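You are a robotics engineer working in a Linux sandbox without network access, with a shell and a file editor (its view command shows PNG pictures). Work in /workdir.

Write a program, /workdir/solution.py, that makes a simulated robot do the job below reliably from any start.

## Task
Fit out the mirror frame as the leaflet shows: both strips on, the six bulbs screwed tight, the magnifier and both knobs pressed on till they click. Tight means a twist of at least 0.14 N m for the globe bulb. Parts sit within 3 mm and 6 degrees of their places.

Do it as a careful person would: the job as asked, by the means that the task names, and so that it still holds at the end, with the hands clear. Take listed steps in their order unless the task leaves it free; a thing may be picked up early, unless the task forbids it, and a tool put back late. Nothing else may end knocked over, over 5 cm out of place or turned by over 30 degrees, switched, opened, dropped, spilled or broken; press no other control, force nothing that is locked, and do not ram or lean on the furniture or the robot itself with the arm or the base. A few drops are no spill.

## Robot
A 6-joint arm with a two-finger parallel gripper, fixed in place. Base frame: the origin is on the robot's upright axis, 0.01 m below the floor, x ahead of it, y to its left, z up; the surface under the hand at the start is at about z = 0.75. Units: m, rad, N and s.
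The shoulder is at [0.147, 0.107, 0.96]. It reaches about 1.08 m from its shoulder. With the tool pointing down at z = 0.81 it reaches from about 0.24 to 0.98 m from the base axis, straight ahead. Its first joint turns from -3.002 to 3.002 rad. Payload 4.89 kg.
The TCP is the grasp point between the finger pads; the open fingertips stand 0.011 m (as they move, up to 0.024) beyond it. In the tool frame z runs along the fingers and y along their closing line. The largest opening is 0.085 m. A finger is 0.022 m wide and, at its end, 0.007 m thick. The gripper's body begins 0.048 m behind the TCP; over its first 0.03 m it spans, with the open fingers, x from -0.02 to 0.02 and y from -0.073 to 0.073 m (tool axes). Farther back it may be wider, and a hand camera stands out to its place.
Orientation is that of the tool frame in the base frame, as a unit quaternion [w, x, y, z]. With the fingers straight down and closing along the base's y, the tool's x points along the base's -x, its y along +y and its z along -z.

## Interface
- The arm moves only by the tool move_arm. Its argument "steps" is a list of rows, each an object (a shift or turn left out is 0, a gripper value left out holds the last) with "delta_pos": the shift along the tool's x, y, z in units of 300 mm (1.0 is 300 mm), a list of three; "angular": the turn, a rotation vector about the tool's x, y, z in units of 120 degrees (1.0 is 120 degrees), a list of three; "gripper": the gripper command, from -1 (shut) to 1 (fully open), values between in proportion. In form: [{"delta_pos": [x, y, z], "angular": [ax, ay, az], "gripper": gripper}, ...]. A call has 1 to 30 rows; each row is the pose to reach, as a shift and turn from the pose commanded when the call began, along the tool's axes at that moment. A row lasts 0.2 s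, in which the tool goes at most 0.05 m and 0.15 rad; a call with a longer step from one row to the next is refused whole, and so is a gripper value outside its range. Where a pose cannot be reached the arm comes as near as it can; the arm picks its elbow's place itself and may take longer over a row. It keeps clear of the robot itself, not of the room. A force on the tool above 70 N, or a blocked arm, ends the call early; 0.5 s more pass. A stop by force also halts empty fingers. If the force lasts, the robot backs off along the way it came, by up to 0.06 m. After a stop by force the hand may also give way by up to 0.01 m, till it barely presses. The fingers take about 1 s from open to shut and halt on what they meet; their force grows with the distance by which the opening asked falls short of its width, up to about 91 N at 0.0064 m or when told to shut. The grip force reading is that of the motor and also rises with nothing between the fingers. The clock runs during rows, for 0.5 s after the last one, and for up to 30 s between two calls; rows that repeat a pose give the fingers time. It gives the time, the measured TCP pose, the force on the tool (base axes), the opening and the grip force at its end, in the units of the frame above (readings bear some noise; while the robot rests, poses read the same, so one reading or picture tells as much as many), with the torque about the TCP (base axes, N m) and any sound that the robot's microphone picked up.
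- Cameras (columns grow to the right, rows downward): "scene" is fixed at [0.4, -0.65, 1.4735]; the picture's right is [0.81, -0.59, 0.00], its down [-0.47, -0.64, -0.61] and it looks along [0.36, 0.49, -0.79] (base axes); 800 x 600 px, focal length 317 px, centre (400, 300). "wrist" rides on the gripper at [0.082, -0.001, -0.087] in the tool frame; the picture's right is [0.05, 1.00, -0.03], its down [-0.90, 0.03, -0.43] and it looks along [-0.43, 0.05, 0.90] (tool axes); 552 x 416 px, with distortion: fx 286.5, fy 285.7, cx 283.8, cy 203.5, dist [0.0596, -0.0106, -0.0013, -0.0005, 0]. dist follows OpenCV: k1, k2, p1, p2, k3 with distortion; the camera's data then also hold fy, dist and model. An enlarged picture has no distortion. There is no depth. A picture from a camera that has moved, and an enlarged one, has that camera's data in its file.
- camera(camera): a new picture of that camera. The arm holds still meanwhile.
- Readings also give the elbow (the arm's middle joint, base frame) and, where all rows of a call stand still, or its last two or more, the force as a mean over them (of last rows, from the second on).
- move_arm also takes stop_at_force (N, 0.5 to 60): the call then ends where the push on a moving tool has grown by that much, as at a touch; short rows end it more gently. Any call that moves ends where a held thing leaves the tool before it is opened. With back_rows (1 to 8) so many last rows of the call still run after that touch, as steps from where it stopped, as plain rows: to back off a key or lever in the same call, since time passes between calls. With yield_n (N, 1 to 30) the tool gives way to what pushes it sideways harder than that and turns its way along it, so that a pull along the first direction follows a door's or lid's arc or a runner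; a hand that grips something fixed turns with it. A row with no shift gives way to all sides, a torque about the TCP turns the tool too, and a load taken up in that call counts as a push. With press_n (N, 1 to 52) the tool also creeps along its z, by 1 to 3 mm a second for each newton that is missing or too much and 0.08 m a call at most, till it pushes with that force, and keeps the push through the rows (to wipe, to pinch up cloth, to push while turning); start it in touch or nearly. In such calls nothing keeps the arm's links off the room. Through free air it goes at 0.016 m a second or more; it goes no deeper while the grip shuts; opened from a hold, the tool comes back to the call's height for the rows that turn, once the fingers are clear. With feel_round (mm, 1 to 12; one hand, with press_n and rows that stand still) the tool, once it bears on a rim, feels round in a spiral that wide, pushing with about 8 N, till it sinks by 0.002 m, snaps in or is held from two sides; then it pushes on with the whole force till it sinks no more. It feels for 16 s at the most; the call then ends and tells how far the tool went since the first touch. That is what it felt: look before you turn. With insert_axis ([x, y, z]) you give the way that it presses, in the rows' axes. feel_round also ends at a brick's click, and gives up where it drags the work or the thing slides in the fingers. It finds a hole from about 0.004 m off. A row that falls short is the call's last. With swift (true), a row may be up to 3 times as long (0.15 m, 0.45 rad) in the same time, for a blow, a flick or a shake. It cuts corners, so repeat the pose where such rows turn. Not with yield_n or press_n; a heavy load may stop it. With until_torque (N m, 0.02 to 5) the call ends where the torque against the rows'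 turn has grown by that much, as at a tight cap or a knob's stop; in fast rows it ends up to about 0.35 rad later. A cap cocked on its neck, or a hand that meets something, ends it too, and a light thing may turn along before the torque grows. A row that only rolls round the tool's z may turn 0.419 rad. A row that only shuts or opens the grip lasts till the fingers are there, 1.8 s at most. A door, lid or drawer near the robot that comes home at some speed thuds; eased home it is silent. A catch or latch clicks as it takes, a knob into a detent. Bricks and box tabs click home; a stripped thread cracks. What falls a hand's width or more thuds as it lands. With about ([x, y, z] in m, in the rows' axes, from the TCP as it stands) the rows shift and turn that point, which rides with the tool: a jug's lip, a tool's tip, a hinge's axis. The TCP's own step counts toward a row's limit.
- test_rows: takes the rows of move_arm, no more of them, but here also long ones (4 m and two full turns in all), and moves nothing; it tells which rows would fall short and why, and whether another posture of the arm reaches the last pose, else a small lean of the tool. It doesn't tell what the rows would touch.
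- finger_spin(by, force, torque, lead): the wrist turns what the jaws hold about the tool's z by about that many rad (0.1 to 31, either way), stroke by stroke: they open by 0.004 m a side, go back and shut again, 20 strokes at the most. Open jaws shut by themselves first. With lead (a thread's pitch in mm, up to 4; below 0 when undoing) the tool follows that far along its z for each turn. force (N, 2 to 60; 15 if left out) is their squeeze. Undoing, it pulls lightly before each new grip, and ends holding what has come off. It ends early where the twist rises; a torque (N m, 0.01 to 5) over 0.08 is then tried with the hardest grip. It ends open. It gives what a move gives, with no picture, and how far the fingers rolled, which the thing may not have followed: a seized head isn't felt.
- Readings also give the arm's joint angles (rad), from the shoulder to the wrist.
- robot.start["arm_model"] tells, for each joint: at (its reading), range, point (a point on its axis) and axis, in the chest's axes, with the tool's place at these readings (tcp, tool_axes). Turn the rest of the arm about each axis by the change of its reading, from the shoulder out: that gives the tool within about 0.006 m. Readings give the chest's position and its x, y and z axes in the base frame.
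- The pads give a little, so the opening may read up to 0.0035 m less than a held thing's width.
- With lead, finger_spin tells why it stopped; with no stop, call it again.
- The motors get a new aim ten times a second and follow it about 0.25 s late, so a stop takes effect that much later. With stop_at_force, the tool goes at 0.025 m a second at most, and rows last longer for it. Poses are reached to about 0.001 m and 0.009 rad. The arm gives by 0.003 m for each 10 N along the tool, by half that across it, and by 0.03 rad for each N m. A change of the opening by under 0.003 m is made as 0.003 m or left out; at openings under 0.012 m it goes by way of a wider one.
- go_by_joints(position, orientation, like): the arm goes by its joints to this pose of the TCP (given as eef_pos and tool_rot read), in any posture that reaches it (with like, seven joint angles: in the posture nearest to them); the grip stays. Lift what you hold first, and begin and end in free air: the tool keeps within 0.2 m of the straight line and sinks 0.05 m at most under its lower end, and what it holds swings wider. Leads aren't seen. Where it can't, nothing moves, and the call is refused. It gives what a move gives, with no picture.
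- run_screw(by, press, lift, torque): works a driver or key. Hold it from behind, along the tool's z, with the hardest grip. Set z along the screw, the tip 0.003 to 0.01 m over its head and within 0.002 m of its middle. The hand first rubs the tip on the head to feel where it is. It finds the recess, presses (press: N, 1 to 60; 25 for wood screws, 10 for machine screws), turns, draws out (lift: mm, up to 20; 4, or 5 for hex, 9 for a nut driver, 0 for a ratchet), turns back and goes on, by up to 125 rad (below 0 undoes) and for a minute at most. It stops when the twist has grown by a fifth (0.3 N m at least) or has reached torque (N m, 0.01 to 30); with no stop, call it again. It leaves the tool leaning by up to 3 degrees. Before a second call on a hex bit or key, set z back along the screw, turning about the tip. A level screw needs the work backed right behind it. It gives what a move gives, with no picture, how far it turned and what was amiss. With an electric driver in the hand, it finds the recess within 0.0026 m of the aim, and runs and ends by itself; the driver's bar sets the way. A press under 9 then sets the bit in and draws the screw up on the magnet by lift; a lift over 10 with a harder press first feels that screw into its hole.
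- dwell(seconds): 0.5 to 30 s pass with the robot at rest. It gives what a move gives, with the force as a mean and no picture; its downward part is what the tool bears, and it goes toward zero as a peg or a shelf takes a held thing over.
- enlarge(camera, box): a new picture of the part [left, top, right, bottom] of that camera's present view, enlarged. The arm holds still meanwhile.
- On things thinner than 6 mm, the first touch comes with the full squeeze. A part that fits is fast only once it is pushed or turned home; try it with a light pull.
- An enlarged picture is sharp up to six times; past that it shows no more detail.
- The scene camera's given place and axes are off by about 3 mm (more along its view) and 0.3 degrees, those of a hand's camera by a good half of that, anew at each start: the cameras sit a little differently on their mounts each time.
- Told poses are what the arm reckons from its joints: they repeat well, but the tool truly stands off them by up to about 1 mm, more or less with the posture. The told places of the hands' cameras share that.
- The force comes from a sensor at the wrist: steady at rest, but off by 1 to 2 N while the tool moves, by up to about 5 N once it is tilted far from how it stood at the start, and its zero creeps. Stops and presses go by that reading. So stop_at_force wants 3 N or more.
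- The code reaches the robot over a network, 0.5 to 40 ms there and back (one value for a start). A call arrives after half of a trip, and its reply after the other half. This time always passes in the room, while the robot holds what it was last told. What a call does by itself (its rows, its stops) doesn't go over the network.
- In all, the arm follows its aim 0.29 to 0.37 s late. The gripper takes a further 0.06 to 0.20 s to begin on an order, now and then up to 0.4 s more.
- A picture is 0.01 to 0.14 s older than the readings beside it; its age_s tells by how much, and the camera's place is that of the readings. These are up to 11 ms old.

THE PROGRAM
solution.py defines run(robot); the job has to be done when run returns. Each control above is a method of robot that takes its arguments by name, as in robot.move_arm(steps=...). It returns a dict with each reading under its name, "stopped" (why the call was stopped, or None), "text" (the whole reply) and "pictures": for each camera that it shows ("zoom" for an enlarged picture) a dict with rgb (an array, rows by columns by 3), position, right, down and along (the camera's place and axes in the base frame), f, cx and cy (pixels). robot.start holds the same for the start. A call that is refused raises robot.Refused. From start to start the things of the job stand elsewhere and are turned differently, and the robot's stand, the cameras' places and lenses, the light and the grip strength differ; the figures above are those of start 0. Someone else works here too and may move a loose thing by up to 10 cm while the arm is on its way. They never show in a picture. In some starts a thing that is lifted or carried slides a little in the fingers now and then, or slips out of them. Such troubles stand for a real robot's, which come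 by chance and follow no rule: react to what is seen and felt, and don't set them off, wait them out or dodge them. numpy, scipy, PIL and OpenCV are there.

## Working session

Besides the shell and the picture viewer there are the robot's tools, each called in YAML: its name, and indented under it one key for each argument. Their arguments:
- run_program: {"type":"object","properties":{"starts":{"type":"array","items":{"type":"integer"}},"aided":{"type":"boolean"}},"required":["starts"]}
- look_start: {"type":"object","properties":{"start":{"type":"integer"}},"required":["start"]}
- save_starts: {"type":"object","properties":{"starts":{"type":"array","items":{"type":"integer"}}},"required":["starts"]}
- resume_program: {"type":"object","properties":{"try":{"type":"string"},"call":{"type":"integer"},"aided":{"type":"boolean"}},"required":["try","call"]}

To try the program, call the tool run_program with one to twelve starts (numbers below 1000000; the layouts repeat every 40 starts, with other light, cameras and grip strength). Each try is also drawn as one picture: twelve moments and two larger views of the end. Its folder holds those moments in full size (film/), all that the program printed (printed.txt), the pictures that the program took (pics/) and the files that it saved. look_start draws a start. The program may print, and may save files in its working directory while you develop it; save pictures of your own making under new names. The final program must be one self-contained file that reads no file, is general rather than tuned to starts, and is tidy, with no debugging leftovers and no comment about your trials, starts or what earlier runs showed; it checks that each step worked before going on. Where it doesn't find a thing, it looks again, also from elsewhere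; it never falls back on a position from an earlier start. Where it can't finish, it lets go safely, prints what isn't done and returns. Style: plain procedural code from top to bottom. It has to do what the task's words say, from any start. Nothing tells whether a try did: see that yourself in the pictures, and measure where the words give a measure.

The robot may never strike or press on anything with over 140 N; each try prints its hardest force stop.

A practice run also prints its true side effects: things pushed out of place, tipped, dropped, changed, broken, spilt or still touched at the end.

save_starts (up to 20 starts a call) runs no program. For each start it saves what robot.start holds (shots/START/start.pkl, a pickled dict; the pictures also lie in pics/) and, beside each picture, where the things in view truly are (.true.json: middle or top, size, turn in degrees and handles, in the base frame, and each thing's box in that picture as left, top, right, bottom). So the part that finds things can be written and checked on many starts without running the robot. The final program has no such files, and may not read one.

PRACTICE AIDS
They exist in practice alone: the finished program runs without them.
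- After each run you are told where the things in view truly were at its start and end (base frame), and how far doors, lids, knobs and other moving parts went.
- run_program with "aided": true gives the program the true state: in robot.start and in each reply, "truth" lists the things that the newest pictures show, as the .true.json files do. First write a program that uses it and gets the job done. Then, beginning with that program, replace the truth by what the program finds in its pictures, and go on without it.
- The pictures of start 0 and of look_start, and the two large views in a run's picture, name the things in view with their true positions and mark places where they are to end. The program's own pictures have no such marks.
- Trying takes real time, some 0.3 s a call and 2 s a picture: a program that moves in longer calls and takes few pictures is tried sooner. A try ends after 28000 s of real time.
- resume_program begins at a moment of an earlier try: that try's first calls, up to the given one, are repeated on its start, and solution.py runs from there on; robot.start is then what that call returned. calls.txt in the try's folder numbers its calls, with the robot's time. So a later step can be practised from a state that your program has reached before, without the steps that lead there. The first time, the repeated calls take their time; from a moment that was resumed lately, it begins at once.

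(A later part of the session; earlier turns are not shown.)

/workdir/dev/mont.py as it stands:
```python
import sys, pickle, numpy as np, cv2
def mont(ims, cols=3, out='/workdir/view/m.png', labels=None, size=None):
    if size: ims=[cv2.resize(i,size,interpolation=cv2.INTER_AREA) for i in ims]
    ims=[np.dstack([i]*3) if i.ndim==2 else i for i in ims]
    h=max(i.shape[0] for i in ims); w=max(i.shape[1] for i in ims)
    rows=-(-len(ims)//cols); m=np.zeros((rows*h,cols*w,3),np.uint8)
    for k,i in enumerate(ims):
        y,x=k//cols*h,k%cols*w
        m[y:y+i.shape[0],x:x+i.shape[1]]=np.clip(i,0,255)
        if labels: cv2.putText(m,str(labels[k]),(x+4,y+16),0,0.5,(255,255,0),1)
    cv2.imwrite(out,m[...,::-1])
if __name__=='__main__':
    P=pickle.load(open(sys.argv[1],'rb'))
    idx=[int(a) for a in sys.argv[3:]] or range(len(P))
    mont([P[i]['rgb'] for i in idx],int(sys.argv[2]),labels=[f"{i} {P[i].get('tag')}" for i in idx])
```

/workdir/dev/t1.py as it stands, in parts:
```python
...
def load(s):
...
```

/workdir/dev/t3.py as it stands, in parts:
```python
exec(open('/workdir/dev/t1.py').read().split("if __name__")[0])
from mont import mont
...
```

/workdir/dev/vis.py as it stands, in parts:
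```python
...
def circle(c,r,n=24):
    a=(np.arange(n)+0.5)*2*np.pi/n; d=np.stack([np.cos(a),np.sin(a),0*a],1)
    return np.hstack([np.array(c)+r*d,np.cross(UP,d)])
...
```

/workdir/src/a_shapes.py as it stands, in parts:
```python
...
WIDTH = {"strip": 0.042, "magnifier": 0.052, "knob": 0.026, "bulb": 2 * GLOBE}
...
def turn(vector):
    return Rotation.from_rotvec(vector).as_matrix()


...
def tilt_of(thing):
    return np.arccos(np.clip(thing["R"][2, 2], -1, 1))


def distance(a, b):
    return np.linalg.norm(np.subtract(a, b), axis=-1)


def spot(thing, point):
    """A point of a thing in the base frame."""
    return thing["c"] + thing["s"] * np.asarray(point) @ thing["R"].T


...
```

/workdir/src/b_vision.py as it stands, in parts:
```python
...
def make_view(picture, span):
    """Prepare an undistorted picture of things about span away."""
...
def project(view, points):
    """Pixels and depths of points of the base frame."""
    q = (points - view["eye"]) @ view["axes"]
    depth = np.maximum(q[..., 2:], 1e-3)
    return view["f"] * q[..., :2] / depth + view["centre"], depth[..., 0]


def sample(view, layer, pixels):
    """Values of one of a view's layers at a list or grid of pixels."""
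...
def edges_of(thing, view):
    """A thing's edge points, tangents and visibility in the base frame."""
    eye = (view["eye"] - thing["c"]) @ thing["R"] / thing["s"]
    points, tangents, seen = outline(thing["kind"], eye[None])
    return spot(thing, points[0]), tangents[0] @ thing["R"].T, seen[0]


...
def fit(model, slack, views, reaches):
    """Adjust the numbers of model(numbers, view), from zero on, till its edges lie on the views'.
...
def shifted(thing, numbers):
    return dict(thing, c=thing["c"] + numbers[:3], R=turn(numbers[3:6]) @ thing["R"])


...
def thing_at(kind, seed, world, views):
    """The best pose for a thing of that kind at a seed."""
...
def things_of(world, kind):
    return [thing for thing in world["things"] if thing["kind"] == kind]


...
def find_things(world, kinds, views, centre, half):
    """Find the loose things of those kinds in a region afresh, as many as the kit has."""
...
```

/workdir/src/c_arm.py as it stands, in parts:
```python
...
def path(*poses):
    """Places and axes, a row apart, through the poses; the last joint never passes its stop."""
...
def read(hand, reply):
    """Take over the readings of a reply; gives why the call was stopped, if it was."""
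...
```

run_program:
  starts: [13]
  aided: true

```text
start 13: the program ran to its end; ended at 207 s after 163 calls; force stops 0; side effects: none; picture: runs/012_start13/film.png
truly, at the start (base frame, m): mirror frame middle [0.508, 0.301, 0.751], turned 177.0 degrees; socket strip middle [0.438, 0.517, 0.744], turned -110.0 degrees; socket strip middle [0.478, 0.061, 0.744], turned 113.0 degrees; globe bulb middle [0.364, 0.649, 0.756], turned 166.0 degrees; globe bulb middle [0.497, 0.63, 0.756], turned 36.0 degrees; globe bulb middle [0.574, 0.57, 0.757], turned -93.0 degrees; dimmer knob middle [0.603, 0.732, 0.745], turned 131.0 degrees; globe bulb middle [0.491, -0.033, 0.756], turned 13.0 degrees; globe bulb middle [0.719, -0.065, 0.751], turned 47.0 degrees; globe bulb middle [0.614, -0.052, 0.78], turned -155.0 degrees; dimmer knob middle [0.625, 0.041, 0.747], turned 94.0 degrees; magnifier middle [0.555, -0.013, 0.747], turned 161.0 degrees; bulb board middle [0.512, -0.004, 0.745], turned -73.0 degrees; mirror leaflet middle [0.864, 0.283, 0.865], turned -82.0 degrees
truly, at the end (base frame, m): mirror frame middle [0.508, 0.301, 0.751], turned 177.0 degrees; socket strip middle [0.438, 0.517, 0.744], turned -110.0 degrees; socket strip middle [0.478, 0.061, 0.744], turned 113.0 degrees; globe bulb middle [0.364, 0.649, 0.756], turned 166.0 degrees; globe bulb middle [0.497, 0.63, 0.756], turned 36.0 degrees; globe bulb middle [0.574, 0.57, 0.757], turned -93.0 degrees; dimmer knob middle [0.603, 0.732, 0.745], turned 131.0 degrees; globe bulb middle [0.491, -0.033, 0.756], turned 13.0 degrees; globe bulb middle [0.719, -0.065, 0.751], turned 47.0 degrees; globe bulb middle [0.614, -0.052, 0.78], turned -155.0 degrees; dimmer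 knob middle [0.625, 0.041, 0.747], turned 94.0 degrees; magnifier middle [0.555, -0.013, 0.747], turned 161.0 degrees; bulb board middle [0.512, -0.004, 0.745], turned -73.0 degrees; micellar water bottle middle [0.815, -0.238, 0.8], turned -38.0 degrees; mirror leaflet middle [0.864, 0.283, 0.865], turned -82.0 degrees
[-2.2165  0.6706  1.831   0.1943  2.7922 -2.2347] [11. 15. 69. 67.] 14
```

```bash
cd /workdir && export OMP_NUM_THREADS=1 OPENBLAS_NUM_THREADS=1 && cat > dev/off.py <<'E'
# offline helpers: exec(open('dev/off.py').read())
import sys,time,pickle,glob; sys.path[:0]=['/workdir/dev']
exec(''.join(open(f).read() for f in sorted(glob.glob('/workdir/src/*.py'))))
from mont import mont
cv2.setNumThreads(1); np.set_printoptions(precision=3,suppress=True,linewidth=170)
NAME={'strip':'socket strip','magnifier':'magnifier','knob':'dimmer knob','bulb':'globe bulb','board':'bulb board','frame':'mirror frame','leaflet':'mirror leaflet'}
def loadrun(r): return pickle.load(open(sorted(glob.glob(f'/workdir/runs/{r}/data.pkl'))[-1],'rb'))
def V(p):
    v=make_view(dict(rgb=p['rgb'],position=p['eye'],f=p['f'],right=p['axes'][:,0],down=p['axes'][:,1],along=p['axes'][:,2],cx=p['centre'][0]+.5,cy=p['centre'][1]+.5),p['span'])
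    v['clear']=p['clear'].astype(np.float32); v['rgb']=p['rgb']; return v
def centre(t): return spot(t,{'strip':[0,0,-.00525],'bulb':[0,0,-.015],'board':[0,0,.0065],'frame':[0,0,-.0065],'leaflet':[0,.161,-.031]}.get(t['kind'],[0,0,0]))
def err(t,T):
    c=[q for q in T if q['name']==NAME[t['kind']]]
    if not c: return np.ones(3)*9,None
    q=min(c,key=lambda q:distance(q['centre'],centre(t))); return centre(t)-q['centre'],q
def draw(v,things,at=None,r=.04,size=320,gain=None):
    im=v['rgb']; k=1; o=np.zeros(2)
    if at is not None:
        u,d=project(v,np.array([at])); k=size/2/(r*v['f']/d[0]); o=size/2-k*u[0]
        im=cv2.warpAffine(im,np.array([[k,0,o[0]],[0,k,o[1]]]),(size,size),flags=cv2.INTER_CUBIC)
    im=np.clip(im*(gain or 130/max(im.mean(),20)),0,255).astype(np.uint8)
    for t in things:
        P,_,s=edges_of(t,v); U=project(v,P)[0]; s=s&(sample(v,'clear',U)>.5)
        for u in U[s]*k+o: cv2.circle(im,(int(u[0]*16),int(u[1]*16)),14,(0,255,0),-1,cv2.LINE_AA,4)
    return im
E
python3 - <<'E'
exec(open('dev/off.py').read())
D=loadrun('012_start13'); ims=[]
print('frame',err(D['world']['frame'],D['truth'])[0]*1000,D['world']['frame']['s'])
for t in D['world']['things']:
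    e,q=err(t,D['truth']); print(t['kind'],e*1000,f"tilt {np.degrees(tilt_of(t)):.0f}/{q and q['tilt']} share {t.get('share',0):.2f} score {t['score']:.2f} tint {t.get('tint',0):.2f}")
for t,n in D['looks']:
    if t['kind']=='knob':
        W=[V(p) for p in D['pics'][n:n+3]]; k=thing_at('knob',t['c'],D['world'],W); print(k['share'],k['R'][:,2])
        ims+=[draw(v,[],t['c'],.025,210) for v in W]+[draw(v,[k],t['c'],.025,210) for v in W]
mont(ims,6)
E
```

```text
frame [-0.038 -0.058  0.554] 1.0389722956447414
knob [ 0.246  0.08  -3.877] tilt 89/90 share 0.82 score 0.65 tint 0.56
knob [ 0.622  0.859 -1.129] tilt 2/0 share 0.72 score 0.70 tint 0.60
bulb [-0.463 -0.343 -1.21 ] tilt 72/71 share 0.82 score 0.73 tint 0.55
bulb [-0.057  0.554 -2.386] tilt 72/71 share 0.77 score 0.72 tint 0.56
bulb [ 0.968 -1.121 -2.427] tilt 68/68 share 0.78 score 0.71 tint 0.49
strip [ 0.87  -0.035 -3.919] tilt 1/0 share 0.85 score 0.77 tint 0.00
strip [-0.18  -0.303 -2.443] tilt 0/0 share 0.85 score 0.75 tint 0.00
bulb [ 1.534  0.059 -3.198] tilt 69/71 share 0.76 score 0.67 tint 0.54
bulb [ 0.012  0.36  -1.708] tilt 0/0 share 0.73 score 0.61 tint 0.55
bulb [ 0.309 -0.193 -2.334] tilt 69/71 share 0.67 score 0.56 tint 0.24
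magnifier [ 0.225  0.316 -1.795] tilt 1/0 share 0.60 score 0.77 tint 0.44
board [-0.89  -0.598 -1.261] tilt 0/0 share 0.51 score 0.46 tint 0.00
board [-0.51   0.478 -1.668] tilt 0/0 share 0.50 score 0.44 tint 0.00
leaflet [2.997 1.452 0.006] tilt 65/0 share 0.00 score 0.57 tint 0.00
0.6605445692488584 [0.754 0.657 0.009]
0.8475014999597359 [-0.009 -0.013  1.   ]
```

View /workdir/view/m.png

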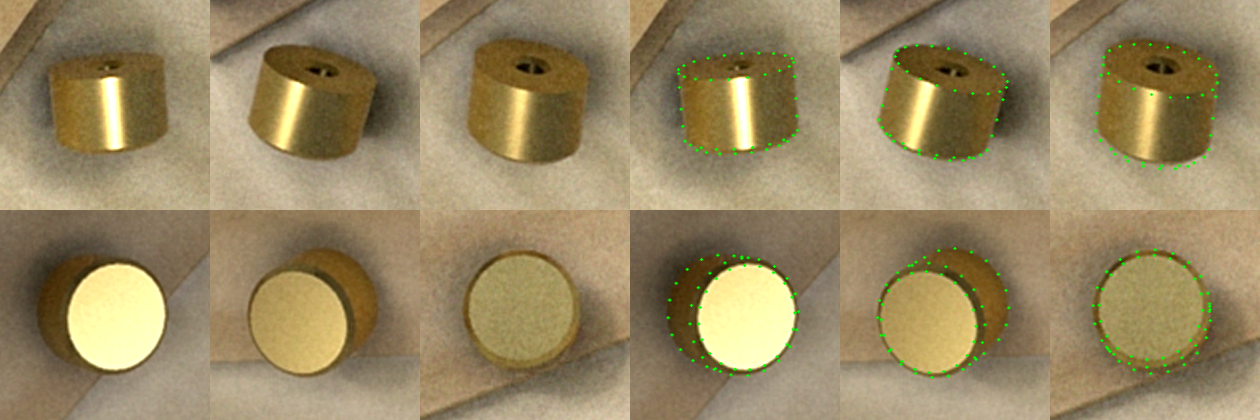

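```bash
cd /workdir && export OMP_NUM_THREADS=1 OPENBLAS_NUM_THREADS=1 && python3 - <<'E'
exec(open('dev/off.py').read())
D=loadrun('012_start13'); ims=[]
print([q['size'] for q in D['truth'] if q['name']=='mirror frame'])
for t,n in D['looks']:
    W=[V(p) for p in D['pics'][n:n+3]]; w=dict(D['world']); t0=time.time(); r=.13 if t['kind']=='strip' else .08
    find_things(w,WIDTH,W,t['c'],(r,r)); k=min(things_of(w,t['kind']),key=lambda q:distance(q['c'],t['c'])); e,q=err(k,D['truth'])
    print(t['kind'],e*1000,f"tilt {np.degrees(tilt_of(k)):.0f}/{q and q['tilt']} share {k['share']:.2f} tint {k['tint']:.2f} n {len(w['things'])} t {time.time()-t0:.1f}")
    if t['kind']=='magnifier' or (t['kind']=='bulb' and len(ims)<3): ims+=[draw(v,[k],centre(k),.045,420) for v in W]
mont(ims,3)
E
```

```text
[[0.315, 0.262, 0.039]]
knob [-0.412 -0.786 -1.368] tilt 89/90 share 0.66 tint 0.47 n 14 t 0.9
knob [ 0.073  0.276 -0.27 ] tilt 1/0 share 0.85 tint 0.42 n 14 t 1.3
bulb [-0.812 -0.439  0.179] tilt 71/71 share 0.84 tint 0.76 n 14 t 1.3
bulb [-0.67   0.483 -0.136] tilt 70/71 share 0.86 tint 0.80 n 14 t 0.8
bulb [ 0.816 -1.04  -0.837] tilt 67/68 share 0.84 tint 0.69 n 14 t 0.8
strip [ 0.292 -0.186 -1.236] tilt 1/0 share 0.89 tint 0.00 n 14 t 1.2
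strip [-0.116 -0.213 -1.357] tilt 1/0 share 0.86 tint 0.00 n 14 t 1.4
bulb [ 0.707 -0.496 -1.078] tilt 69/71 share 0.84 tint 0.62 n 14 t 0.9
bulb [-0.332 -0.188  0.028] tilt 0/0 share 0.88 tint 0.61 n 14 t 1.2
bulb [ 0.118 -1.144 -0.979] tilt 69/71 share 0.82 tint 0.55 n 14 t 0.8
magnifier [-0.586  0.053 -0.033] tilt 0/0 share 0.79 tint 0.75 n 14 t 2.4
```

View /workdir/view/m.png

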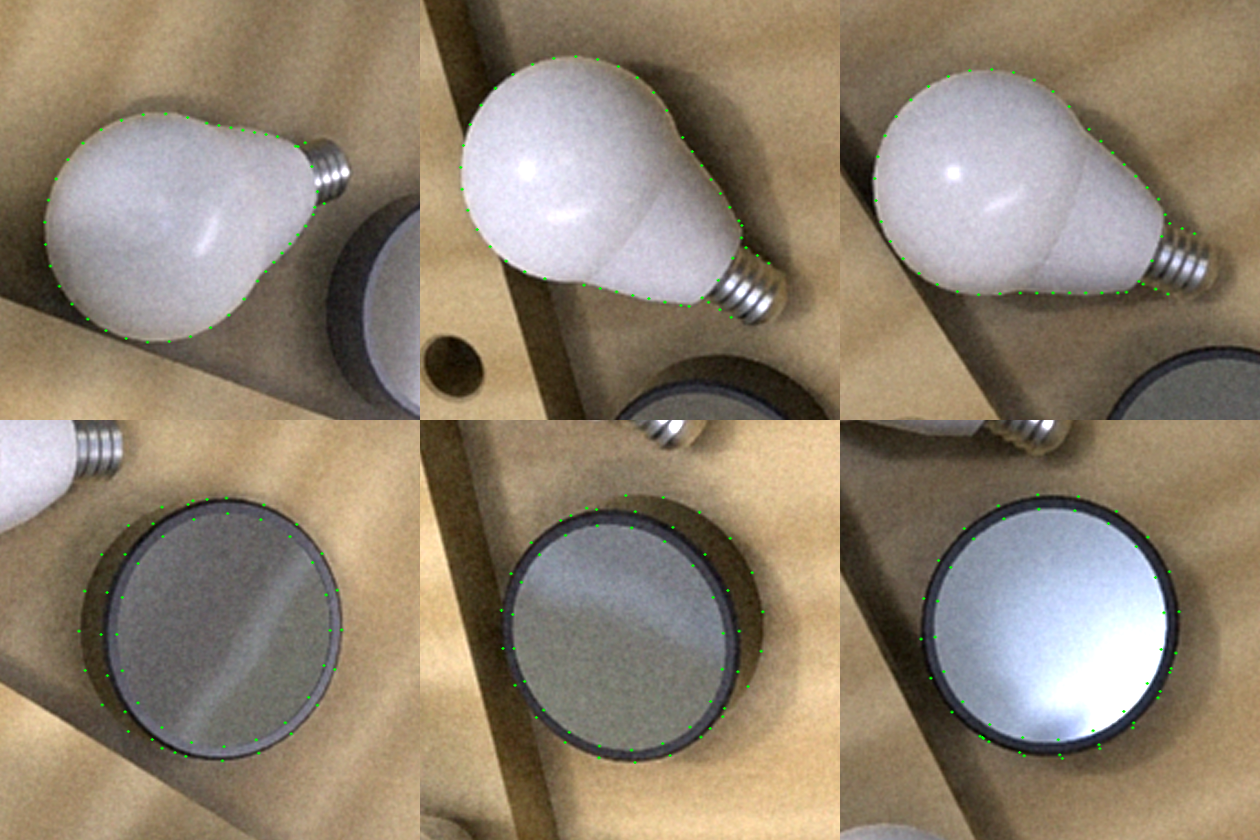

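```bash
cd /workdir && export OMP_NUM_THREADS=1 OPENBLAS_NUM_THREADS=1 && cat > dev/t4.py <<'E'
exec(open('dev/off.py').read())
D=loadrun('012_start13'); n1,n2,n3=D['n']; W=[V(p) for p in D['pics'][:n3]]; frame=D['world']['frame']
for v in W[n2:]:
    v['axes']=v['axes']@turn(-D['error'][3:]); v['eye']=v['eye']-v['axes']@D['error'][:3]
def model(numbers, view):
    points, tangents, seen = edges_of(dict(shifted(frame, numbers), s=frame["s"] + numbers[6]), view)
    q = ((points - view["eye"]) @ view["axes"] - numbers[7:10]) @ turn(numbers[10:13])*[1+numbers[13],1+numbers[13],1]
    return view["eye"] + q @ view["axes"].T, tangents, seen
for name,views in(('cal',W[n1:n2]),('cal+first',W[:n2]),('all',W)):
  for f in(1e-6,.01):
    x,sh=fit(model,[0.01, 0.01, 0.01, 1e-5, 1e-5, 0.05, 0.03] + [0.002, 0.002, 0.004] + [0.003] * 3+[f],views,(0.006, 0.005, 0.004, 0.003, 0.002, 0.002, 0.001, 0.001))
    print(name,f"{sh:.3f} s {frame['s']+x[6]:.4f}",err(shifted(frame,x),D['truth'])[0]*1000,x[7:]*1000)
E
python3 dev/t4.py
```

```text
cal 0.909 s 1.0379 [-0.039 -0.057  0.554] [-2.193  0.608  2.162  0.2    2.798 -2.242 -0.   ]
cal 0.910 s 1.0391 [-0.037 -0.057  0.594] [-2.229  0.701  2.307  0.259  2.836 -2.267 -1.747]
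cal+first 0.906 s 1.0469 [ 0.031 -0.06   0.607] [-2.022  1.398 -0.553  1.203  1.228  0.211 -0.   ]
cal+first 0.906 s 1.0468 [ 0.027 -0.06   0.624] [-1.999  1.386 -0.325  1.175  1.173  0.212 -0.679]
all 0.894 s 1.0464 [ 0.035 -0.059  0.542] [-2.327  1.159 -0.239  0.807  2.008  0.933  0.   ]
all 0.894 s 1.0464 [ 0.038 -0.061  0.536] [-2.325  1.155 -0.329  0.791  1.995  0.934  0.239]
```

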